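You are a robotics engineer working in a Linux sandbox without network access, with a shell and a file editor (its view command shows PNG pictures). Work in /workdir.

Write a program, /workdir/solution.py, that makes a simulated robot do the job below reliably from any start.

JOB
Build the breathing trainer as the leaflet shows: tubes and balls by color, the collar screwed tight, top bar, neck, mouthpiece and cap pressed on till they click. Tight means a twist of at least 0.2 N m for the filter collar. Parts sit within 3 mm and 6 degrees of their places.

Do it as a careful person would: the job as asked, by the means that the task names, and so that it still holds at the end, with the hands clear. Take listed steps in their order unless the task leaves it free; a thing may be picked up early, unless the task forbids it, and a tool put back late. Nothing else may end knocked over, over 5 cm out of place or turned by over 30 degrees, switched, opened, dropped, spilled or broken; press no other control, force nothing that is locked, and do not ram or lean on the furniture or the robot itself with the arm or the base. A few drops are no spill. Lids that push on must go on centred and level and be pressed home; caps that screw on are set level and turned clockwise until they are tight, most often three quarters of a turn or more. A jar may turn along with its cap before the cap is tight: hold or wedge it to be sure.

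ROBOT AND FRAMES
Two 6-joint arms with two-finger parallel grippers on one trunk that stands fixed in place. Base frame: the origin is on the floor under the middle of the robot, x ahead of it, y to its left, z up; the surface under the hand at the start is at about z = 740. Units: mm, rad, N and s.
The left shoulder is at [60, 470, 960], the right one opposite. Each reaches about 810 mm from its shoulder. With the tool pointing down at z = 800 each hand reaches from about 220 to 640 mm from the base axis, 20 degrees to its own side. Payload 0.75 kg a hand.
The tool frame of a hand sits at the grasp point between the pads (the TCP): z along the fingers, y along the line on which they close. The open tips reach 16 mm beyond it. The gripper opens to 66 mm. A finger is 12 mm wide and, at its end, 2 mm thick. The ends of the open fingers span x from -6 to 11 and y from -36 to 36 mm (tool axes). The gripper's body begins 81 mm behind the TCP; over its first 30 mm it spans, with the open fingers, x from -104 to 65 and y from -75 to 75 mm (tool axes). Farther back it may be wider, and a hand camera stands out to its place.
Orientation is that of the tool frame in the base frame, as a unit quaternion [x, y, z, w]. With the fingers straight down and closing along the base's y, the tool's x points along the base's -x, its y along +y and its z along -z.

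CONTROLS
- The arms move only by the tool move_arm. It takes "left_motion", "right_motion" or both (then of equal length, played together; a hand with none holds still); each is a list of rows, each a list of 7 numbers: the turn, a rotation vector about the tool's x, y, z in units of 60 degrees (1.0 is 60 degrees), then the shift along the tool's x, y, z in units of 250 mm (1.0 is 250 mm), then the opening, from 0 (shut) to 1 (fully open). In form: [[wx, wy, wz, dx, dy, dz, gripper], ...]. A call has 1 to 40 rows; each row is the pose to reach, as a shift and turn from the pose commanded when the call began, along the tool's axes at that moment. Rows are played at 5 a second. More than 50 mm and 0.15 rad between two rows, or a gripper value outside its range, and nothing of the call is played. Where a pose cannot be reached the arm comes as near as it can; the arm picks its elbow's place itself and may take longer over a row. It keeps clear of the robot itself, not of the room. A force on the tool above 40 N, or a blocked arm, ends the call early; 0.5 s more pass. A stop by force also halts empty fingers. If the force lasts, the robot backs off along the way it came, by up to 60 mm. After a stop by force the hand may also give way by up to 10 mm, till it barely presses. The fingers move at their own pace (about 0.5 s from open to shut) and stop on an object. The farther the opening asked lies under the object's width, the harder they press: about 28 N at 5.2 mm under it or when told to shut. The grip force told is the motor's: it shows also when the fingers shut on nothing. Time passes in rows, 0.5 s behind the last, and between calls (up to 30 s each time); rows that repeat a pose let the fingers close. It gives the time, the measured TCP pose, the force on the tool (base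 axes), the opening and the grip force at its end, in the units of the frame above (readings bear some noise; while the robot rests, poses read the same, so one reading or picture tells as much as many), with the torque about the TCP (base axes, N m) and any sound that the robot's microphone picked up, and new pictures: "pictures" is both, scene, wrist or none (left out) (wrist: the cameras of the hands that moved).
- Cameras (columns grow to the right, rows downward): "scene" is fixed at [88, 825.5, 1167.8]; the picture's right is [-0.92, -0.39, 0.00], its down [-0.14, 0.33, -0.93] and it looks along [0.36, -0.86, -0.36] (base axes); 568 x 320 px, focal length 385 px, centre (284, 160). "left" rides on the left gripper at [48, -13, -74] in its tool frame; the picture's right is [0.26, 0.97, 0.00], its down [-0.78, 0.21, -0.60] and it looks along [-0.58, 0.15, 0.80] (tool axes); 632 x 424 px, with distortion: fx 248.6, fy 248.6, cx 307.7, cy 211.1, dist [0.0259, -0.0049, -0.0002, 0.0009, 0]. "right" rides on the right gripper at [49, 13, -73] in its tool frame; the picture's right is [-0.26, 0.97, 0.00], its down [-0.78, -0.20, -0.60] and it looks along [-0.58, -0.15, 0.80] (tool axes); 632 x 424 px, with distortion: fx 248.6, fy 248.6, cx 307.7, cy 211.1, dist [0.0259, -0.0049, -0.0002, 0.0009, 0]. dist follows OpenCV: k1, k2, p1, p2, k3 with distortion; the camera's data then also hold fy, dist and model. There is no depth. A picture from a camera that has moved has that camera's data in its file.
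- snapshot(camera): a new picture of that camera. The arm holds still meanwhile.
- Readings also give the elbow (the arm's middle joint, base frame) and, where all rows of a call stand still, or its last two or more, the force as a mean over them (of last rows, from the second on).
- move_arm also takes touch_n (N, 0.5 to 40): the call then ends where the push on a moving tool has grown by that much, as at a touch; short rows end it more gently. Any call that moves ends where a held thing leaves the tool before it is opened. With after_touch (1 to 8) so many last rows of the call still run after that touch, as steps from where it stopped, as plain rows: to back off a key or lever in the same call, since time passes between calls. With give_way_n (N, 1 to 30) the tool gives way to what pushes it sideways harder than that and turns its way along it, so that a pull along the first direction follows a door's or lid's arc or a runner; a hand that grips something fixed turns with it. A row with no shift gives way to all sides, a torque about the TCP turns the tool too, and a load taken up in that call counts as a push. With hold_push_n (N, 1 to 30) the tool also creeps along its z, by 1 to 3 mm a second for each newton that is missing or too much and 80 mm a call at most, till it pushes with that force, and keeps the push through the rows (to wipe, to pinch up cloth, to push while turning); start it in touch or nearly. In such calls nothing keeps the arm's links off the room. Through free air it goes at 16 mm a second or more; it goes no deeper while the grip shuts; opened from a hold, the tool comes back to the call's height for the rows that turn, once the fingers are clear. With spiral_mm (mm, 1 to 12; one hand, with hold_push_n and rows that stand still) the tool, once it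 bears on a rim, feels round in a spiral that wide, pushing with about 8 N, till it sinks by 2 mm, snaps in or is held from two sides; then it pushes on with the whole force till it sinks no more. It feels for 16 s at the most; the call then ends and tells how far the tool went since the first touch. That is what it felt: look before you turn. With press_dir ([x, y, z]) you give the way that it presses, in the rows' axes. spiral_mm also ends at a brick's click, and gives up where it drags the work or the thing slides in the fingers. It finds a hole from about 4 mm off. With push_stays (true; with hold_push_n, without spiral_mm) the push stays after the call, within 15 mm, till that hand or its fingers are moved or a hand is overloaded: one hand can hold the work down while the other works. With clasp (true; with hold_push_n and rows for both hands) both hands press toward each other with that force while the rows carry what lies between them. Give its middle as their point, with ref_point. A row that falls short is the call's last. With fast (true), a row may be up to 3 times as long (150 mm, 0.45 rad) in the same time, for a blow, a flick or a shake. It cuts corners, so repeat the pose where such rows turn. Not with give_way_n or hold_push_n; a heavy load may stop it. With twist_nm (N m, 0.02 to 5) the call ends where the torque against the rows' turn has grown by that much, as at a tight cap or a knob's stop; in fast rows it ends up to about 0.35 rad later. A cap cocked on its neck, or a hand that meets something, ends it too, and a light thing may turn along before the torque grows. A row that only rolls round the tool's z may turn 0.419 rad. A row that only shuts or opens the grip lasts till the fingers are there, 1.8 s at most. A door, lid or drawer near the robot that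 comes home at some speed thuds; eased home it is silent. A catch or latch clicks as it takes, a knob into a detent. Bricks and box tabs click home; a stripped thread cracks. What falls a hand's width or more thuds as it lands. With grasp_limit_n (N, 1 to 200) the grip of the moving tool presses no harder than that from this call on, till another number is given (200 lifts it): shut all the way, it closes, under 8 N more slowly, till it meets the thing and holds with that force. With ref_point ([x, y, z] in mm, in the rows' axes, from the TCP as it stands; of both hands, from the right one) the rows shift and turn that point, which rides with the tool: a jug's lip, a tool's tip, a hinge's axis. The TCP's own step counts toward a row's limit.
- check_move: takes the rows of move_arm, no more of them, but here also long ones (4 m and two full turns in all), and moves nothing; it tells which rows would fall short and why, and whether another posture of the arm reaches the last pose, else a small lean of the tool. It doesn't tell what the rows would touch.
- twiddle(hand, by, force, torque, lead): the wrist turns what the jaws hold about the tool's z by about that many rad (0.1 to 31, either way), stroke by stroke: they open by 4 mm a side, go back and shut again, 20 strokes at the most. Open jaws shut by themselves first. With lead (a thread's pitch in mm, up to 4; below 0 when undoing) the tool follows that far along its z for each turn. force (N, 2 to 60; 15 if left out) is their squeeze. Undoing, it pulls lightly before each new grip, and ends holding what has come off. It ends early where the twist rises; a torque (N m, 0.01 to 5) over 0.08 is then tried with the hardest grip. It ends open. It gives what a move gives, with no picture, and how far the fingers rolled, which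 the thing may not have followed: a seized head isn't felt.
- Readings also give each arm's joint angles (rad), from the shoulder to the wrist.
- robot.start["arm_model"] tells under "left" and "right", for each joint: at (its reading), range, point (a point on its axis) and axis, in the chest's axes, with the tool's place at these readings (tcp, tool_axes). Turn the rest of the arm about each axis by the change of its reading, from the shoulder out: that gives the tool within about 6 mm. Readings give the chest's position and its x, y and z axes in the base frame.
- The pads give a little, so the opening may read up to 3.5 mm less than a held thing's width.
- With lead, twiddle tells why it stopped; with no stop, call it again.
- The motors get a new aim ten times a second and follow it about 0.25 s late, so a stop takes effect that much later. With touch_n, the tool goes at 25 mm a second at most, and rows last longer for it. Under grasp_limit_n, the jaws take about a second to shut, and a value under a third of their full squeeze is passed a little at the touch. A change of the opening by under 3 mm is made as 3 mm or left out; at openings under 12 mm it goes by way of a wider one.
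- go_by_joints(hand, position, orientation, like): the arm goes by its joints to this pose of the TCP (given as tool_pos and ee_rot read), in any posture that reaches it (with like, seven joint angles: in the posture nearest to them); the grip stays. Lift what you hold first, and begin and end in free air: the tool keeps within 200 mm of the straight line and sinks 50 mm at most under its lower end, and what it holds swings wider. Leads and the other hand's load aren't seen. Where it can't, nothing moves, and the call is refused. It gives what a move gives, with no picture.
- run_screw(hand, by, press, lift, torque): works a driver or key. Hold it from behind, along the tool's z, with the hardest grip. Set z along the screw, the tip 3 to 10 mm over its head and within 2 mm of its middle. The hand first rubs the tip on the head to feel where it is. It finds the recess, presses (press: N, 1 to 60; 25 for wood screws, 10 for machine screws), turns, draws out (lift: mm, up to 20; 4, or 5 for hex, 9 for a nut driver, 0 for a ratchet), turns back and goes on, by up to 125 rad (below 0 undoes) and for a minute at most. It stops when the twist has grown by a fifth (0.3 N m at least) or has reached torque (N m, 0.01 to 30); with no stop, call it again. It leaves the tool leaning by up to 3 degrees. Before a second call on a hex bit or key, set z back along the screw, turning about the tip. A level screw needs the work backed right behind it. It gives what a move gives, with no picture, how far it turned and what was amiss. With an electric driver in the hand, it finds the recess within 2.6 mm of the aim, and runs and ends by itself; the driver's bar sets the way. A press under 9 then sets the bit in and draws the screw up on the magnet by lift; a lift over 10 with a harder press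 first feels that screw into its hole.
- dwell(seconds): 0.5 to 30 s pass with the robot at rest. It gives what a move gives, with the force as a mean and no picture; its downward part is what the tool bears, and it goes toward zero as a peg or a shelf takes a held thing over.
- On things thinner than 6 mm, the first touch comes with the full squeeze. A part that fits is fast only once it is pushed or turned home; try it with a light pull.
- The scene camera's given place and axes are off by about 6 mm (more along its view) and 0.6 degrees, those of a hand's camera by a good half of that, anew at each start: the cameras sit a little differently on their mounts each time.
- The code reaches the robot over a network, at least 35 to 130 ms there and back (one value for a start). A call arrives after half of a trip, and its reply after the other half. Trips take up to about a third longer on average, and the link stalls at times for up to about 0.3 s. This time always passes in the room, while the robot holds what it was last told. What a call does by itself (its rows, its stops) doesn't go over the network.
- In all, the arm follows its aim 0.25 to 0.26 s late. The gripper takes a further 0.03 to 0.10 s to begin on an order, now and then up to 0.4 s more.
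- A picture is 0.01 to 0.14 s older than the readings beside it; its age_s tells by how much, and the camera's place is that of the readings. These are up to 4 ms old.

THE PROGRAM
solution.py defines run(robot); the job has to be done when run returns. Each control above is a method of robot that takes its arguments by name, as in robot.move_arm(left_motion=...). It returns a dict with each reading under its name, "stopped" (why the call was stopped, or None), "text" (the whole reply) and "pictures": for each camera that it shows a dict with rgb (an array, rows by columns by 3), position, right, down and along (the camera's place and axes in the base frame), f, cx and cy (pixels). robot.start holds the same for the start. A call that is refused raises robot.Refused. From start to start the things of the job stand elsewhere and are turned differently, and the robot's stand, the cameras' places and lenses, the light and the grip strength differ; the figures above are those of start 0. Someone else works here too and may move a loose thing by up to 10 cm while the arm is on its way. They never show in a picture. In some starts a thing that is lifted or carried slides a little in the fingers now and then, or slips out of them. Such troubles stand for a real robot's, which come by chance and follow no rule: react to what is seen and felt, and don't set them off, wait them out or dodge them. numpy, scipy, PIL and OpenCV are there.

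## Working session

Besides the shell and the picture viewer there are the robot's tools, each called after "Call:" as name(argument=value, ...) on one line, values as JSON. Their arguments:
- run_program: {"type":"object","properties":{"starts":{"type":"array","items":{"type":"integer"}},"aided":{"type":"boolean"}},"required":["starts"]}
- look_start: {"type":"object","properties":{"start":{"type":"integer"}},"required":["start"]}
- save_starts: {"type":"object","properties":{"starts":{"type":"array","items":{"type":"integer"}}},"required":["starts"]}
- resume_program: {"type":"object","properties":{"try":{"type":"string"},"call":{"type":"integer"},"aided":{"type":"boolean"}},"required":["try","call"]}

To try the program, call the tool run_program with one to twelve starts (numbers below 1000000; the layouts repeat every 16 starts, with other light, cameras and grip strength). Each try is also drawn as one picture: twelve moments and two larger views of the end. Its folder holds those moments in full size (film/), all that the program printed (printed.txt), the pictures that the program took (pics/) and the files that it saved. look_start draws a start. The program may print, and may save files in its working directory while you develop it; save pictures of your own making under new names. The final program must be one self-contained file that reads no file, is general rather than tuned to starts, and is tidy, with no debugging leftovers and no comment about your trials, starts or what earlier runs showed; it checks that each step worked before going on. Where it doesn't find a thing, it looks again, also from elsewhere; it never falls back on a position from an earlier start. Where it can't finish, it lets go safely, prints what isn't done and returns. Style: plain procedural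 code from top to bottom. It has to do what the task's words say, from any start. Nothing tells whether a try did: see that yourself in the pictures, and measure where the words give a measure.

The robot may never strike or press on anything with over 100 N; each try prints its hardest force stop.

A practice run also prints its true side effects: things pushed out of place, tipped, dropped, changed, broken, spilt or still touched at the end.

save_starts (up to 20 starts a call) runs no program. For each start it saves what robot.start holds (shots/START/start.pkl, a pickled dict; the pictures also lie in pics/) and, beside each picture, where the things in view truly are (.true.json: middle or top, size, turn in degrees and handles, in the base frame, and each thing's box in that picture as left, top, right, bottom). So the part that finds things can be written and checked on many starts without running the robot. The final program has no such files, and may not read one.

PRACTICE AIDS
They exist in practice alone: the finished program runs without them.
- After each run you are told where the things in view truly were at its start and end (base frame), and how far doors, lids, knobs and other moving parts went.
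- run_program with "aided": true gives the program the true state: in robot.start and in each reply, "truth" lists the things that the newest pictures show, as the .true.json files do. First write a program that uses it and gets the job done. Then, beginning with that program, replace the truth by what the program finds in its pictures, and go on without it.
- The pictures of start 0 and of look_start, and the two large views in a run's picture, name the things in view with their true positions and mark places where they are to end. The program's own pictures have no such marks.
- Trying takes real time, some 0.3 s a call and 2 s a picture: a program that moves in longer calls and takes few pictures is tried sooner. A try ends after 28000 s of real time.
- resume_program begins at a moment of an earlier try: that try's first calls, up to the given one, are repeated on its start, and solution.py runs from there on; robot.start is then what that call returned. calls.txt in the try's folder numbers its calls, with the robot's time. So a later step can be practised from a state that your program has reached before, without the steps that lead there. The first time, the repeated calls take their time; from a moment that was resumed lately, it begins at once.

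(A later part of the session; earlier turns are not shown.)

```bash
cd /workdir && ls && wc -l src/* && cat mk.py && cat src/a_geom.py src/b_arm.py
```

```text
a.txt
b.txt
basefits2.pkl
body.py
bs.py
cal009.pkl
close.pkl
crops.py
dev_head.py
err2.py
err2b.py
errs.py
fg.pkl
fing.py
fitbase.py
fv.py
g.pkl
lay.py
lib.py
mk.py
mont.py
off.py
old
par.sh
pics
pl.out
pl.py
refine.py
runs
shots
solution.py
src
sruns
start0
stream.py
strict.txt
sub.py
sv.py
t1.py
t10.py
t11.py
t12.py
t13.py
t14.py
t15.py
t16.py
t17.py
t18.py
t19.py
t2.py
t20.py
t21.py
t22.py
t23.py
t24.py
t25.py
t26.py
t27.py
t28.py
t29.py
t3.py
t30.py
t31.py
t32.py
t33.py
t34.py
t35.py
t36.py
t37.py
t38.py
t39.py
t4.py
t40.py
t41.py
t5.py
t6.py
t7.py
t8.py
t9.py
v
vis.py
    96 src/a_geom.py
   193 src/b_arm.py
   132 src/c_models.py
   278 src/d_vision.py
    58 src/dev.py
    83 src/e_calib.py
   246 src/f_find.py
   286 src/g_plan.py
   564 src/h_work.py
   120 src/i_main.py
  2056 total
#!/usr/bin/env python3
# mk.py [stop=N] [resume=runs/xxx:call] [extra=file] [probe=1] | mk.py final=1
import sys,glob,pickle,base64,zlib
exec(open('/workdir/stream.py').read())
o=dict(a.split('=',1) for a in sys.argv[1:])
s=''.join(open(f).read().rstrip()+'\n\n\n' for f in sorted(glob.glob('/workdir/src/[a-z]_*.py'))).rstrip()+'\n'
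if 'final' in o:
    s=''.join(l for l in s.splitlines(True) if not l.rstrip().endswith('# DEV'))
    assert 'DEV' not in s and 'dev_' not in s and 'say(' not in s
else:
    s+=open('/workdir/src/dev.py').read()
    s+='\nSTOP = %s\nPROBE = %s\n'%(o.get('stop','12'),o.get('probe','0'))
if 'resume' in o:
    d,c=o['resume'].split(':'); D=read_run('/workdir/'+d); c=int(c)
    print(D['checks'][c][0]); s+='RESUME = %r\n'%base64.b64encode(zlib.compress(pickle.dumps((c,D['checks'][c][1]))))
if 'extra' in o: s+=open(o['extra']).read()
open('/workdir/solution.py','w').write(s); compile(s,'solution.py','exec')
"""Builds the breathing trainer.

The hand cameras find the parts by fitting models of them to the pictures, and views of the base
calibrate the arms. The base is set where both hands reach it; then each part is picked up, turned
upright by way of the mat where it has to be, put in its place and checked there.
Lengths are in mm, angles in rad, poses are 4 x 4 matrices in the robot's base frame.
"""
import cv2
import numpy as np
from scipy.spatial.transform import Rotation

DEG = np.pi / 180
UP = np.array([0., 0., 1.])
TABLE_Z, MAT_Z = 740., 746.

link = {}       # the robot, its last reply and the number of clicks heard
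arms = {}       # for each hand: readings, command, calibration and what it holds
poses = {}      # where each thing that is not held was last seen
astray = {}     # for each thing that is lost, a point near which it was
seated = []     # the parts that are in their places on the base
sightings = []  # views of the base, for the calibration


class Trouble(Exception):
    """A step did not work."""


# ---------------------------------------------------------------- geometry

def unit(v):
    return v / np.maximum(np.linalg.norm(v, axis=-1, keepdims=True), 1e-9)


def turn(vector):
    return Rotation.from_rotvec(vector).as_matrix()


def about(axis, angle):
    """Rotations by one or many angles about the x, y or z axis (0, 1, 2)."""
    angle = np.asarray(angle, float)
    i, j = (axis + 1) % 3, (axis + 2) % 3
    R = np.zeros(angle.shape + (3, 3))
    R[..., axis, axis] = 1
    R[..., i, i] = R[..., j, j] = np.cos(angle)
    R[..., j, i] = np.sin(angle)
    R[..., i, j] = -np.sin(angle)
    return R


def frame(point=(0, 0, 0), R=np.eye(3)):
    point = np.asarray(point, float)
    T = np.zeros(np.broadcast_shapes(point.shape[:-1], R.shape[:-2]) + (4, 4))
    T[..., :3, :3], T[..., :3, 3], T[..., 3, 3] = R, point, 1
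    return T


def inv(T):
    return np.linalg.inv(T)


def place(T, points):
    return np.asarray(points, float) @ T[:3, :3].T + T[:3, 3]


def shifted(T, shift):
    return frame(T[..., :3, 3] + shift, T[..., :3, :3])


def nudged(T, step):
    """The pose after a shift (first three numbers) and a turn about its own origin (last three)."""
    return frame(T[:3, 3] + step[:3], turn(step[3:]) @ T[:3, :3])


def gap(A, B):
    """The step that takes pose B to pose A."""
    return np.r_[A[:3, 3] - B[:3, 3], Rotation.from_matrix(A[:3, :3] @ B[:3, :3].T).as_rotvec()]


def angle_between(a, b):
    return np.arccos(np.clip(unit(a) @ unit(b), -1, 1))


def swing(a, b):
    """The least rotation that takes direction a to direction b."""
    return turn(unit(np.cross(a, b)) * angle_between(a, b))


def downward(yaw, pitch=0):
    """Tool axes with the fingers down, headed by yaw and tipped forward by pitch (degrees)."""
    return about(2, np.multiply(yaw, DEG)) @ about(1, np.pi - np.multiply(pitch, DEG))


def ramp(x, low, high):
    return np.clip((x - low) / (high - low), 0, 1)


# ---------------------------------------------------------------- the arms

SIDE = {'left': 1, 'right': -1}
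UPPER_ARM, FOREARM, TOOL_LENGTH, FULL_OPENING = np.array([59.55, 0, 300]), 300., 199.75, 66.
JOINT_LOW = np.array([-2.9, -1.6, 0.6, -2.6, 0.3, -2.85])
JOINT_HIGH = np.array([2.9, 1.1, 2.9, 2.6, 2.05, 2.85])
STIFFNESS = np.array([43, 265, 227, 10.4, 37, 10.4])         # N m for each rad of lag
FRICTION = np.array([.15, .15, .37, .15, .2, .15]) * DEG     # lag that a joint needs to move ...
LOAD_FRICTION = np.array([0, .08, 0, 0, 0, 0]) * DEG         # ... and more for each N m that it bears
SAG = np.array([0, -.15, 0, 0, 0, 0]) * DEG                  # lag at rest for each N m
FLEX = np.array([0, 0, -.17, 0, .32, 0]) * DEG               # bending behind the motor for each N m


def shoulder(hand):
    return np.array([60., 470. * SIDE[hand], 960.])


def chain(hand, q):
    """Tool pose, and a point and the axis of each joint, for one or many sets of joint angles."""
    s = -SIDE[hand]
    upper = about(2, s * q[..., 0]) @ about(1, q[..., 1])
    fore = upper @ about(1, q[..., 2])
    rolled = fore @ about(2, s * q[..., 3])
    R = rolled @ about(1, q[..., 4]) @ about(2, s * q[..., 5])
    elbow = shoulder(hand) + upper @ UPPER_ARM
    wrist = elbow + FOREARM * fore[..., 2]
    root = shoulder(hand) + 0 * elbow
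    points = np.stack([root, root, elbow, wrist, wrist, wrist], -2)
    axes = np.stack([s * UP + 0 * elbow, upper[..., 1], fore[..., 1], s * fore[..., 2], rolled[..., 1],
                     s * R[..., 2]], -2)
    return frame(wrist + TOOL_LENGTH * R[..., 2], R), points, axes


def forward(hand, q):
    return chain(hand, np.asarray(q))[0]


def inverse(hand, T):
    """Joint angles for one or many tool poses, and how far they keep from their limits."""
    s = -SIDE[hand]
    wrist = T[..., :3, 3] - TOOL_LENGTH * T[..., :3, 2] - shoulder(hand)
    length, bend = np.linalg.norm(UPPER_ARM), np.arctan2(UPPER_ARM[0], UPPER_ARM[2])
    cos = np.clip(((wrist ** 2).sum(-1) - length ** 2 - FOREARM ** 2) / (2 * length * FOREARM), -1, 1)
    fold = np.arccos(cos)
    heading = np.arctan2(wrist[..., 1], wrist[..., 0])
    lean = np.arctan2(np.hypot(wrist[..., 0], wrist[..., 1]), wrist[..., 2])
    lean -= np.arctan2(FOREARM * np.sin(fold), length + FOREARM * cos)
    M = about(1, -lean - fold) @ about(2, -heading) @ T[..., :3, :3]
    q = np.stack([s * heading, lean - bend, fold + bend, s * np.arctan2(M[..., 1, 2], M[..., 0, 2]),
                  np.arccos(np.clip(M[..., 2, 2], -1, 1)), s * np.arctan2(M[..., 2, 1], -M[..., 2, 0])], -1)
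    return q, np.minimum(q - JOINT_LOW, JOINT_HIGH - q).min(-1)


def jacobian(hand, q, point):
    _, points, axes = chain(hand, q)
    return np.vstack([np.cross(axes, point - points).T, axes.T])


def weight_torque(hand, q):
    T, points, axes = chain(hand, q)
    torque = np.zeros(6)
    for joint, mass, centre in ((1, .8, .3 * points[1] + .7 * points[2]), (2, .75, .4 * points[2] + .6 * points[3]),
                                (5, .9, points[3] + 90 * T[:3, 2])):
        moments = np.cross(centre - points, -9.81e-3 * mass * UP)
        torque[:joint + 1] += (moments * axes).sum(1)[:joint + 1]
    return torque


def true_joints(hand, reading=None):
    reading = arms[hand]['reading'] if reading is None else reading
    return reading + arms[hand]['offsets'] + FLEX * weight_torque(hand, reading)


def tool(hand, reading=None):
    return forward(hand, true_joints(hand, reading))


def take_readings(reply):
    link['reply'] = reply
    link['clicks'] += any(line.startswith('heard') and ('snap' in line or 'click' in line) for line in reply['text'].splitlines())
    for hand, arm in arms.items():
        arm['reading'] = np.delete(np.array(reply[hand + '_joint angles'], float), 2)
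        arm['opening'] = reply[hand + '_opening']


def start_arms(robot):
    link.update(robot=robot, clicks=0)
    arms.update({hand: dict(offsets=np.zeros(6), mount_error=np.zeros(6), gains=np.ones(3), surveys=0, held=None,
                            grip=FULL_OPENING) for hand in SIDE})
    take_readings(robot.start)
    for hand, arm in arms.items():
        picture = robot.start['pictures'][hand]
        axes = np.array([picture['right'], picture['down'], picture['along']]).T
        camera = frame(picture['position'], Rotation.from_matrix(axes).as_matrix())
        arm['mount'] = inv(forward(hand, arm['reading'])) @ camera
        arm['command'] = command_for(hand, true_joints(hand))


def command_for(hand, q, motion=0, load=None):
    """What the motors must be told so that the joints come to q, given the way they move and a load to exert."""
    weight = weight_torque(hand, q)
    command = q - arms[hand]['offsets'] + (SAG - FLEX) * weight
    command += (FRICTION + LOAD_FRICTION * np.abs(weight)) * np.clip(motion / (.06 * DEG), -1, 1)
    if load is not None:
        point, force = load
        command += jacobian(hand, q, point)[:3].T @ force / 1000 / STIFFNESS
    return command


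def play(hand, commands, pictures='none'):
    """Plays joint commands as rows, with more rows between them where they lie far apart."""
    arm, steps = arms[hand], []
    for a, b in zip([arm['command']] + commands, commands):
        step = gap(forward(hand, b), forward(hand, a))
        count = 1 + int(max(np.linalg.norm(step[:3]) / 42, np.linalg.norm(step[3:]) / .13))
        steps += [a + (b - a) * (i + 1) / count for i in range(count)]
    while steps:
        batch, steps = steps[:38], steps[38:]
        moves = inv(forward(hand, arm['command'])) @ forward(hand, batch)
        rows = np.c_[Rotation.from_matrix(moves[:, :3, :3]).as_rotvec() / (60 * DEG), moves[:, :3, 3] / 250,
                     np.full(len(batch), arm['grip'] / FULL_OPENING)]
        try:
            reply = link['robot'].move_arm(**{hand + '_motion': rows.tolist()}, pictures=pictures)
        except link['robot'].Refused as refusal:
            raise Trouble('a move was refused: %s' % refusal)
        take_readings(reply)
        arm['command'] = command_for(hand, true_joints(hand)) if reply['stopped'] else batch[-1]
        if reply['stopped']:
            raise Trouble('the %s arm was stopped: %s' % (hand, reply['stopped']))


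def follow(hand, path):
    """Moves through a list of joint angles, leading each joint by the lag that its friction causes."""
    before = [true_joints(hand)] + path[:-1]
    commands = [command_for(hand, q, q - last) for q, last in zip(path, before)]
    play(hand, commands + [commands[-1], command_for(hand, path[-1])])


def learn_lag(hand, q):
    """After a move to q through free air, what is missing tells where the motors' aim really lies."""
    arms[hand]['command'] = arms[hand]['command'] - .45 * np.clip(q - true_joints(hand), -2 * DEG, 2 * DEG)


def joint_path(hand, stations, pace=30):
    """Joint angles along straight lines between stations, at most pace mm apart, easing in at the end."""
    fine = np.vstack([np.linspace(a, b, 40) for a, b in zip(stations, stations[1:])])
    T = forward(hand, fine)
    turns = Rotation.from_matrix(T[1:, :3, :3] @ T[:-1, :3, :3].transpose(0, 2, 1)).magnitude()
    steps = np.maximum(np.linalg.norm(np.diff(T[:, :3, 3], axis=0), axis=1), 280 * turns)
    run = np.r_[0, np.cumsum(np.maximum(steps, 150 * np.abs(np.diff(fine, axis=0)).max(1)))]
    marks = np.linspace(0, run[-1], 2 + int(run[-1] / pace))[1:]
    marks = np.r_[marks[0] / 3, marks[:-1], run[-1] - marks[0] / 3, run[-1]]
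    return list(np.stack([np.interp(marks, run, joint) for joint in fine.T], 1))


def joints_for(hand, T):
    q, margin = inverse(hand, T)
    if margin < -.17:
        raise Trouble('the %s arm does not reach' % hand)
    return q


def settle(hand, goal, within=1., point=(0, 0, 0)):
    """Corrects the joints until the given point of the tool lies where the goal has it."""
    q = joints_for(hand, goal)
    for _ in range(8):
        error = place(goal, point) - place(tool(hand), point)
        if np.linalg.norm(error * [1, 1, .6]) < within and np.linalg.norm(gap(goal, tool(hand))[3:]) < .015 * within:
            break
        learn_lag(hand, q)
        follow(hand, [q])
    DEV['settle'].append((_, error, gap(goal, tool(hand))[3:] / DEG))  # DEV


def slide(hand, goal, pace=10):
    """Moves the tool along a straight line."""
    start = tool(hand)
    step = gap(goal, start)
    count = 1 + int(max(np.linalg.norm(step[:3]), 200 * np.linalg.norm(step[3:])) / pace)
    follow(hand, [joints_for(hand, nudged(start, step * (i + 1) / count)) for i in range(count)])


def set_grip(hand, opening):
    arms[hand]['grip'] = min(opening, FULL_OPENING)
    play(hand, [arms[hand]['command']] * 4)


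def press(hand, goal, point, forces):
    """Pushes straight down at a point, with one force after the other, while the tool stays at the goal."""
    q = joints_for(hand, goal)
    play(hand, [command_for(hand, q, load=(point, -force * UP)) for force in forces])
```

```bash
cd /workdir && cat src/c_models.py src/d_vision.py
```

```text
# ---------------------------------------------------------------- the things

def box(hue, low, high, rounding=2.):
    return dict(kind='box', hue=hue, low=np.array(low, float), high=np.array(high, float), rounding=rounding)


def cylinder(hue, bottom, top, radius, bore=0., at=(0, 0)):
    return dict(kind='cylinder', hue=hue, low=np.array([at[0] - radius, at[1] - radius, bottom], float),
                high=np.array([at[0] + radius, at[1] + radius, top], float), radius=radius, bore=bore)


def sphere(hue, radius):
    return dict(kind='sphere', hue=hue, low=np.array([-radius, -radius, 0.]),
                high=np.array([radius, radius, 2. * radius]), radius=radius, bore=0)


def spigot(hue, bottom, top):
    return [cylinder(hue, bottom, top - 2.2, 8.6), cylinder(hue, top - 2.2, top, 6.4),
            cylinder('dark', top, top + .1, 5.5)]


COLOURS = ['red', 'yellow', 'green']
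RING_X = {'red': -44., 'yellow': 0., 'green': 44.}
SOCKET = (66.1, -68.2)
MODELS = {
    'base': [box('blue', (-95, -24, 3.3), (95, 24, 20)), box('blue', (42.3, -92, 3.3), (90, -15, 19)),
             box('blue', (74.3, -13, 14), (92.2, 13, 125)), box('blue', (-92.2, -13, 14), (-74.3, 13, 125)),
             cylinder('blue', 14, 35.6, 16.3, 12.8, SOCKET)],
    'top bar': [box('blue', (-93.3, -19, 7.4), (93.3, 19, 23)), box('clear', (-58, -13, 0), (58, 13, 8))],
    'filter': [cylinder('orange', 1, 4.3, 11.5), cylinder('orange', 0, 1, 10.6), cylinder('cream', 4.3, 21.7, 11.5),
               cylinder('orange', 21.7, 25, 11.5), cylinder('orange', 25, 26, 10.6)],
    'collar': [cylinder('cream', 0, 24, 21.4)] + spigot('cream', 24, 38),
    'neck': [cylinder('cyan', 0, 15, 12.6), cylinder('cyan', 15, 60, 12)] + spigot('cyan', 60, 72),
    'mouthpiece': [cylinder('cream', 0, 20.6, 11.8)] + spigot('cream', 20.6, 35),
    'cap': [cylinder('purple', 0, 17.2, 11.9), cylinder('purple', 17.2, 19, 10.1)],
    'mat': [cylinder('cream', 6, 8.5, 10, 6.5, (-3, y)) for y in (155, 211, 267)],
    'leaflet': [box('cream', (0, -210, 0), (4, 210, 300), 0)],
}
PARTS = [colour + ' tube' for colour in COLOURS] + [colour + ' ball' for colour in COLOURS]
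PARTS += ['top bar', 'filter', 'collar', 'neck', 'mouthpiece', 'cap']
SEATS = {'top bar': (0, 0, 118.3), 'filter': SOCKET + (20,), 'collar': SOCKET + (24,), 'neck': SOCKET + (49,),
         'mouthpiece': SOCKET + (109,), 'cap': SOCKET + (130,)}
for colour, ring_x in RING_X.items():
    SEATS[colour + ' tube'] = SEATS[colour + ' ball'] = (ring_x, 0, 20)
    MODELS['base'] += [cylinder(colour, 20, 29.5, 19.6, 16.6, (ring_x, 0)),
                       cylinder('dark', 20, 20.2, 4.6, 0, (ring_x, 0))]
    MODELS[colour + ' tube'] = [cylinder(colour, 74, 93.8, 15.8, 15.5), cylinder(colour, 101.5, 103.9, 15.9, 14.85),
                                cylinder(colour, 10.7, 14.1, 15.9, 15.5), cylinder('clear', 0, 101.5, 15.4, 14.9)]
    MODELS[colour + ' ball'] = [sphere(colour, 12)]


def kind(name):
    return name.split()[-1]


def bounds(model):
    return np.min([solid['low'] for solid in model], 0), np.max([solid['high'] for solid in model], 0)


def corners(low, high):
    return np.where(np.indices((2, 2, 2)).reshape(3, -1).T[:, ::-1], high, low)


def middle(solid):
    return (solid['low'] + solid['high']) / 2


def is_round(name):
    return name not in ('base', 'top bar')


def standing(T):
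    return T[2, 2] > .7


def centre(name, T):
    return place(T, np.mean(bounds(MODELS[name]), 0))


def distance(model, points):
    """How far points, given in the model's axes, lie outside it."""
    nearest = np.full(points.shape[:-1], np.inf)
    for solid in model:
        offset, half = points - middle(solid), (solid['high'] - solid['low']) / 2
        if solid['kind'] == 'sphere':
            beyond = np.linalg.norm(offset, axis=-1, keepdims=True) - half[0]
        elif solid['kind'] == 'cylinder':
            beyond = np.stack([np.hypot(offset[..., 0], offset[..., 1]), np.abs(offset[..., 2])], -1) - half[1:]
        else:
            beyond = np.abs(offset) - half
        nearest = np.minimum(nearest, np.linalg.norm(np.maximum(beyond, 0), axis=-1) + np.minimum(beyond.max(-1), 0))
    return nearest


def row(a, b, radius, last_radius=None):
    """Spheres (centre and radius) along a line."""
    a, b = np.r_[a, radius], np.r_[b, last_radius or radius]
    return np.linspace(a, b, 2 + int(np.linalg.norm(b - a) / max(5., (a[3] + b[3]) / 2)))


def carried(T, spheres):
    """Spheres after one or many poses have moved them."""
    centres = spheres[:, :3] @ np.swapaxes(T[..., :3, :3], -1, -2) + T[..., None, :3, 3]
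    return np.concatenate([centres, np.broadcast_to(spheres[:, 3:], centres.shape[:-1] + (1,))], -1)


def spheres_of(name, T):
    """Spheres that about fill the thing."""
    low, high = bounds(MODELS[name])
    if name == 'base':
        rows = [row((-84, y, 11), (84, y, 11), 11) for y in (-14, 14)] + [row((x, 0, 20), (x, 0, 115), 13) for x in (-83, 83)]
        rows += [row((x, -30, 11), (x, -82, 11), 11) for x in (53, 80)]
    elif name == 'top bar':
        rows = [row((-83, y, 11.5), (83, y, 11.5), 11.5) for y in (-8, 8)]
    elif name == 'collar':
        rows = [np.c_[about(2, np.arange(6) * 60 * DEG) @ (10, 0, 12), np.full(6, 12)], [(0, 0, 29, 9)]]
    else:
        radius = min(high[0], high[2] / 2)
        rows = [row((0, 0, radius), (0, 0, high[2] - radius), radius)]
    return carried(T, np.vstack(rows))


def clearance(spheres, names):
    """The least distance from each set of spheres to these things."""
    flat, least = spheres.reshape(-1, 4), np.full(spheres.shape[:-1], 60.).ravel()
    for name in names:
        points, (low, high) = place(inv(poses[name]), flat[:, :3]), bounds(MODELS[name])
        near = np.flatnonzero(np.maximum(low - points, points - high).max(1) - flat[:, 3] < 30)
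        least[near] = np.minimum(least[near], distance(MODELS[name], points[near]) - flat[near, 3])
    return least.reshape(spheres.shape[:-1]).min(-1)


# ---------------------------------------------------------------- pictures

HUES = ['clear', 'blue', 'red', 'yellow', 'green', 'dark', 'cream', 'purple', 'orange', 'cyan']
FINGERTIP = np.array([0, 0, 15.7])
FINGER_EDGE = np.array([(16.6, 17.8, -25), (8.5, -.1, 15.7), (-1.5, -.3, 15.7), (-21.3, 4.9, -42)])
FINGER = np.vstack([FINGER_EDGE, [(-28, 6.5, -60), (20, 5.5, -41), (21, 27, -45), (25, 8, -58), (-20, 30, -58)]])


def project(view, points):
    """Pixels of points given in the camera's axes."""
    x, y = np.moveaxis(np.clip(points[..., :2] / np.maximum(points[..., 2:], 1), -4, 4), -1, 0)
    k1, k2, p1, p2, _ = view['dist']
    r = np.minimum(x * x + y * y, 3)
    scale = 1 + k1 * r + k2 * r * r
    return np.stack([(x * scale + 2 * p1 * x * y + p2 * (r + 2 * x * x)) * view['f'] + view['cx'],
                     (y * scale + 2 * p2 * x * y + p1 * (r + 2 * y * y)) * view['fy'] + view['cy']], -1)


def rays(view, pixels):
    points = np.ones(pixels.shape[:-1] + (3,))
    points[..., :2] = (pixels - [view['cx'], view['cy']]) / view['f']
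    for _ in range(2):
        points[..., :2] -= (project(view, points) - pixels) / view['f']
    return points


def pixels_of(view, points):
    return project(view, place(inv(view['T']), points))


def on_plane(view, pixels, height):
    """Where the rays of these pixels meet a level plane."""
    directions = rays(view, np.asarray(pixels, float)) @ view['T'][:3, :3].T
    origin = view['T'][:3, 3]
    return origin + directions * (height - origin[2]) / np.minimum(directions[..., 2:], -1e-3)


def sample(image, pixels):
    pixels = pixels.astype(np.float32)
    return cv2.remap(image, pixels[..., 0], pixels[..., 1], cv2.INTER_LINEAR, borderMode=cv2.BORDER_CONSTANT)


def hue_maps(image):
    """For each hue, how well each pixel matches it."""
    r, g, b = np.moveaxis(image, 2, 0)
    level = (r + g + b) / 3 + 10
    capped = np.minimum(level, 120)
    maps = {'blue': ramp((b - (r + g) / 2) / level, .25, .55),
            'red': ramp((r - np.maximum(g, b)) / capped, .25, .8) * ramp((r - g) / (np.abs(r - b) + 5), .6, .8),
            'yellow': ramp((np.minimum(r, 1.2 * g) - b) / capped, .35, .85) * ramp(g / (r + 5), .5, .65),
            'green': ramp((g - np.maximum(r, b)) / capped, .22, .48),
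            'cream': ramp(np.minimum(r, 1.5 * b), 60, 230),
            'cyan': ramp(np.minimum(g, 1.3 * r), 90, 250) * .7 + ramp((g - r) / level, 0, .1) * ramp(r, 80, 120) * .3,
            'mat': ramp((g - r) / level, .08, .2) * ramp((g - b) / level, -.05, .03),
            'purple': ramp((np.minimum(1.2 * r, b) - g) / level, .15, .4),
            'orange': ramp((r - b) / capped, .35, .8) * ramp((g - b) / capped, .05, .2)}
    maps['green'] = np.maximum(maps['green'], ramp(g - (r + b) / 2, 15, 35) * ramp(g, 130, 170) * ramp(g - r, 5, 20))
    for hue, chroma in (('red', r - np.maximum(g, b)), ('yellow', np.minimum(r, g) - b), ('green', g - np.maximum(r, b))):
        lines = cv2.morphologyEx(np.maximum(chroma, 0), cv2.MORPH_TOPHAT, np.ones((7, 7)))
        maps[hue] = np.maximum(maps[hue], .7 * ramp(lines, 7, 22))
    shine = ramp(cv2.morphologyEx(level, cv2.MORPH_TOPHAT, np.ones((11, 11))), 15, 40)
    maps['blue'] = np.maximum(maps['blue'], shine * cv2.dilate(maps['blue'], np.ones((9, 9))))
    maps['dark'] = ramp(-level, -90, -40) * (1 - maps['blue'])
    return {hue: np.uint8(255 * match) for hue, match in maps.items()}


def hue_at(view, hue, pixels):
    return sample(view['maps'][hue], pixels) / np.float32(255)


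def mount(hand):
    return nudged(frame(FINGERTIP), arms[hand]['mount_error']) @ frame(-FINGERTIP) @ arms[hand]['mount']


def locate_camera(view):
    view['T'] = tool(view['hand'], view['reading']) @ mount(view['hand'])
    return view


def both_fingers(points, opening):
    return np.array([(points + [0, opening / 2, 0]) * [1, side, 1] for side in (1, -1)])


def mask_fingers(view):
    free = np.ones(view['rgb'].shape[:2], np.float32)
    for points in place(inv(mount(view['hand'])), both_fingers(FINGER, view['opening'])):
        cv2.fillConvexPoly(free, cv2.convexHull(project(view, points).astype(np.int32)), 0)
    view['free'] = cv2.erode(free, np.ones((7, 7)))
    return view


def develop(view):
    """Adds to a view its hue maps, a mask of what the fingers leave free, and the camera's place."""
    gains = arms[view['hand']]['gains']
    view['image'] = cv2.GaussianBlur(np.float32(np.minimum(view['rgb'] * gains, 255 * gains.min())), (0, 0), .6)
    view['maps'] = hue_maps(view['image'])
    return locate_camera(mask_fingers(view))


def last_view(hand):
    arm = arms[hand]
    return develop(dict(link['reply']['pictures'][hand], hand=hand, reading=arm['reading'], opening=arm['opening']))


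def look(hand):
    play(hand, [arms[hand]['command']], 'wrist')
    return last_view(hand)


def cast(model, origin, directions):
    """Depth and hue of the first solid that each ray meets."""
    directions = np.where(np.abs(directions) < 1e-9, 1e-9, directions)
    depth, hue = np.full(len(directions), np.inf), np.zeros(len(directions), int)

    def through(offset, radius):
        d = directions[:, :len(offset)]
        square = (d * d).sum(1)
        along = d @ offset / square
        half = along ** 2 - (offset @ offset - radius ** 2) / square
        root = np.sqrt(np.maximum(half, 0))
        return -along - root, np.where(half > 0, root - along, -np.inf)

    for solid in model:
        offset = origin - middle(solid)
        if solid['kind'] == 'sphere':
            enter, leave = through(offset, solid['radius'])
        else:
            enter, leave = (-np.inf, np.inf) if solid['kind'] == 'box' else through(offset[:2], solid['radius'])
            for k in ((0, 1, 2) if solid['kind'] == 'box' else (2,)):
                a, b = (solid['low'][k] - origin[k]) / directions[:, k], (solid['high'][k] - origin[k]) / directions[:, k]
                enter, leave = np.maximum(enter, np.minimum(a, b)), np.minimum(leave, np.maximum(a, b))
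            if solid.get('bore'):
                a, b = through(offset[:2], solid['bore'])
                enter = np.where((enter > a) & (enter < b), b, enter)
        hit = (enter < leave) & (enter > 0) & (enter < depth)
        depth[hit], hue[hit] = enter[hit], HUES.index(solid['hue'])
    return depth, hue


def cast_scene(view, scene, pixels):
    """Depth and hue at these pixels for a list of models with their poses."""
    directions = rays(view, pixels.reshape(-1, 2))
    depth, hue = np.full(len(directions), np.inf), np.zeros(len(directions), int)
    for model, T in scene:
        camera = inv(T) @ view['T']
        low, high = bounds(model)
        turned, towards = directions @ camera[:3, :3].T, (low + high) / 2 - camera[:3, 3]
        near = np.flatnonzero(np.linalg.norm(np.cross(unit(turned), towards), axis=1) < np.linalg.norm(high - low) / 2)
        if len(near):
            d, h = cast(model, camera[:3, 3], turned[near])
            hue[near] = np.where(d < depth[near], h, hue[near])
            depth[near] = np.minimum(d, depth[near])
    return depth.reshape(pixels.shape[:-1]), hue.reshape(pixels.shape[:-1])


def outline(model, origin, step):
    """Points on the edges and limbs of the solids as seen from origin, their tangents, and shifts for rounded edges."""
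    pieces, axes = [], np.eye(3)
    for solid in (s for s in model if s['hue'] != 'clear'):
        mid, half = middle(solid), (solid['high'] - solid['low']) / 2
        if solid['kind'] == 'box':
            for k in range(3):
                run = np.arange(2 + step / 2 - half[k], half[k] - 2, step)[:, None] * axes[k]
                for a, b in ((1, 1), (1, -1), (-1, 1), (-1, -1)):
                    out = a * axes[k - 1] + b * axes[k - 2]
                    normal = unit(np.cross(axes[k], mid + out * half - origin))
                    pieces.append((mid + out * half + run, axes[k], solid['rounding'] * (normal * np.sign(normal @ out) - out)))
            continue
        towards = origin - mid
        for radius in filter(None, (solid['radius'], solid['bore'])):
            angles = np.linspace(0, 2 * np.pi, max(10, int(6.3 * radius / step)), endpoint=False)
            ring, tangents = np.moveaxis(about(2, angles), 2, 0)[:2]
            if solid['kind'] == 'sphere':
                R, k = swing(UP, towards), min(radius / np.linalg.norm(towards), 1)
                pieces.append((mid + radius * (np.sqrt(1 - k * k) * ring + k * UP) @ R.T, tangents @ R.T, 0))
                continue
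            pieces += [(mid + radius * ring + end * half[2] * UP, tangents, 0) for end in ((1, -1) if half[2] > .3 else (1,))]
        k = solid['radius'] / np.hypot(*towards[:2])
        if solid['kind'] == 'cylinder' and k < 1:
            run = np.arange(step / 2 - half[2], half[2], step)[:, None] * UP
            for angle in np.arctan2(towards[1], towards[0]) + np.array([-1, 1]) * np.arccos(k):
                pieces.append((mid + solid['radius'] * about(2, angle)[:, 0] + run, UP, 0))
    return [np.vstack([piece[k] + 0 * piece[0] for piece in pieces]) for k in range(3)]


def contour(view, model, T, others):
    """The model's visible borders between hues: points in its own axes, normals in the picture, hues on both sides."""
    seen = inv(view['T']) @ T
    origin = inv(seen)[:3, 3]
    points, tangents, shifts = outline(model, origin, max(1.2, 3.5 * np.linalg.norm(origin) / view['f']))
    depths, pixels = place(seen, points)[:, 2], project(view, place(seen, points))
    keep = (depths > 15) & (sample(view['free'], pixels[None])[0] > .99)
    points, tangents, shifts, depths, pixels = (a[keep] for a in (points, tangents, shifts, depths, pixels))
    normals = unit(project(view, place(seen, points + .1 * tangents)) - pixels)[:, ::-1] * [1, -1]
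    depth, hue = cast_scene(view, [(model, T)] + others, pixels + np.multiply.outer((-.4, .4, -1.7, 1.7), normals))
    nearest = depth[:2].min(0)
    keep = (hue[0] != hue[1]) & (hue[:2] == hue[2:]).all(0) & (nearest > depths - 5) & (nearest < depths + 8)
    return (points + shifts)[keep], normals[keep], hue[:2, keep]


def find_edges(view, pixels, normals, hue, reach):
    """For each border point, the offset along its normal to the edge that suits it best, and how well it does."""
    offsets = np.arange(-reach - 2, reach + 2.1, .5)
    lines = pixels[:, None] + offsets[:, None] * normals[:, None]
    colours = sample(view['image'], lines)
    slope = np.linalg.norm(colours[:, 5:-3] - colours[:, 3:-5], axis=2) / (colours[:, 4:-4].mean(2) / 2 + 60)
    behind = np.zeros(lines.shape[:2], np.float32)
    for hues, sign in zip(hue, (1, -1)):
        for h in np.unique(hues[hues > 0]):
            behind[hues == h] += sign * hue_at(view, HUES[h], lines[hues == h])
    suits = np.maximum(behind[:, 1:-7] - behind[:, 7:-1], 0) / np.sqrt((hue > 0).sum(0))[:, None]
    peak = np.zeros(slope.shape, bool)
    peak[:, 1:-1] = (slope[:, 1:-1] >= slope[:, :-2]) & (slope[:, 1:-1] > slope[:, 2:])
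    offsets = offsets[4:-4]
    quality = peak * np.minimum(2 * suits, 1) * np.minimum(5 * slope, 1) * (sample(view['free'], lines[:, 4:-4]) > .99)
    best = np.clip((quality * (1 + suits) * (1 - .5 * (offsets / reach) ** 2)).argmax(1), 1, len(offsets) - 2)
    rows = np.arange(len(best))
    a, b, c = slope[rows, best - 1], slope[rows, best], slope[rows, best + 1]
    return offsets[best] + .25 * np.clip((c - a) / np.maximum(2 * b - a - c, 1e-6), -1, 1), quality[rows, best]


def fit(views, model, T, expected, weight, others=(), reaches=(9, 5, 3, 2.5)):
    """Moves the model from T till its borders lie on the pictures' edges, drawn to the expected pose by weight.

    Gives the pose, the share of the borders that was found, their number of points, and the weight of the pictures."""
    score, count, evidence = 0., 0, np.zeros((6, 6))
    for reach in reaches:
        matches = []
        for view in views:
            points, normals, hue = contour(view, model, T, list(others))
            if len(points) >= 6:
                pixels = pixels_of(view, place(T, points))
                offsets, quality = find_edges(view, pixels, normals, hue, reach)
                matches.append((view, points, normals, (pixels * normals).sum(1) + offsets, quality))
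        if not matches:
            return dict(T=T, score=0., count=0, evidence=np.zeros((6, 6)))
        for narrowing in (2, 3, 4, 5):
            evidence, pull, hits = np.zeros((6, 6)), weight @ gap(expected, T), []
            for view, points, normals, goals, quality in matches:
                world = place(T, points)
                seen = place(inv(view['T']), world)
                slopes = np.c_[normals, -(normals * seen[:, :2]).sum(1) / seen[:, 2]] * view['f'] / seen[:, 2:]
                slopes = slopes @ view['T'][:3, :3].T
                slopes = np.c_[slopes, np.cross(world - T[:3, 3], slopes)]
                errors = goals - (project(view, seen) * normals).sum(1)
                trust = quality / (1 + (errors / max(.6, reach / narrowing)) ** 2) ** 2 * min(1, 150 / len(errors))
                evidence += slopes.T @ (slopes * trust[:, None])
                pull += slopes.T @ (errors * trust)
                hits += list(quality * np.exp(-(errors / 1.2) ** 2))
            T = nudged(T, np.linalg.solve(evidence + weight, pull))
        score, count = np.mean(hits), len(hits)
    return dict(T=T, score=score, count=count, evidence=evidence)


def best_shift(view, model, T, span):
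    """Slides the model's image over the picture by up to span pixels; gives how well it covers its hues, and where."""
    low, high = bounds(model)
    extent = pixels_of(view, place(T, corners(low, high)))
    first, last = np.clip([extent.min(0), extent.max(0)], -30, np.array(view['free'].shape[::-1]) + 30)
    step = max(1., np.sqrt(np.prod(last - first)) / 45)
    margin = int(span / step) + 1
    grid = np.stack(np.meshgrid(*[a + step * np.arange(-margin - 3, (b - a) / step + margin + 4)
                                  for a, b in zip(first, last)]), -1)
    hue = cast_scene(view, [(model, T)], grid[margin:-margin, margin:-margin])[1]
    rim = (cv2.dilate(np.uint8(hue > 0), np.ones((7, 7))) > 0) & (cv2.dilate(np.uint8(hue > 0), np.ones((3, 3))) == 0)
    free, cover = sample(view['free'], grid), np.zeros((2 * margin + 1,) * 2, np.float32)
    for h in np.unique(hue[hue > 0]):
        evidence = hue_at(view, HUES[h], grid) * free
        share = float(np.sqrt((hue > 0).sum() / (hue == h).sum()))
        cover += cv2.matchTemplate(evidence - .35 * free, np.float32(hue == h) * min(share, 3), cv2.TM_CCORR)
        if HUES[h] != 'dark':
            cover -= cv2.matchTemplate(evidence, np.float32(rim) * .5 / share ** 2, cv2.TM_CCORR)
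    _, best, _, at = cv2.minMaxLoc(cover)
    pivot = place(T, (low + high) / 2)
    moved = on_plane(view, pixels_of(view, pivot) + (np.array(at) - margin) * step, pivot[2])
    return best * step ** 2, shifted(T, moved - pivot)
```

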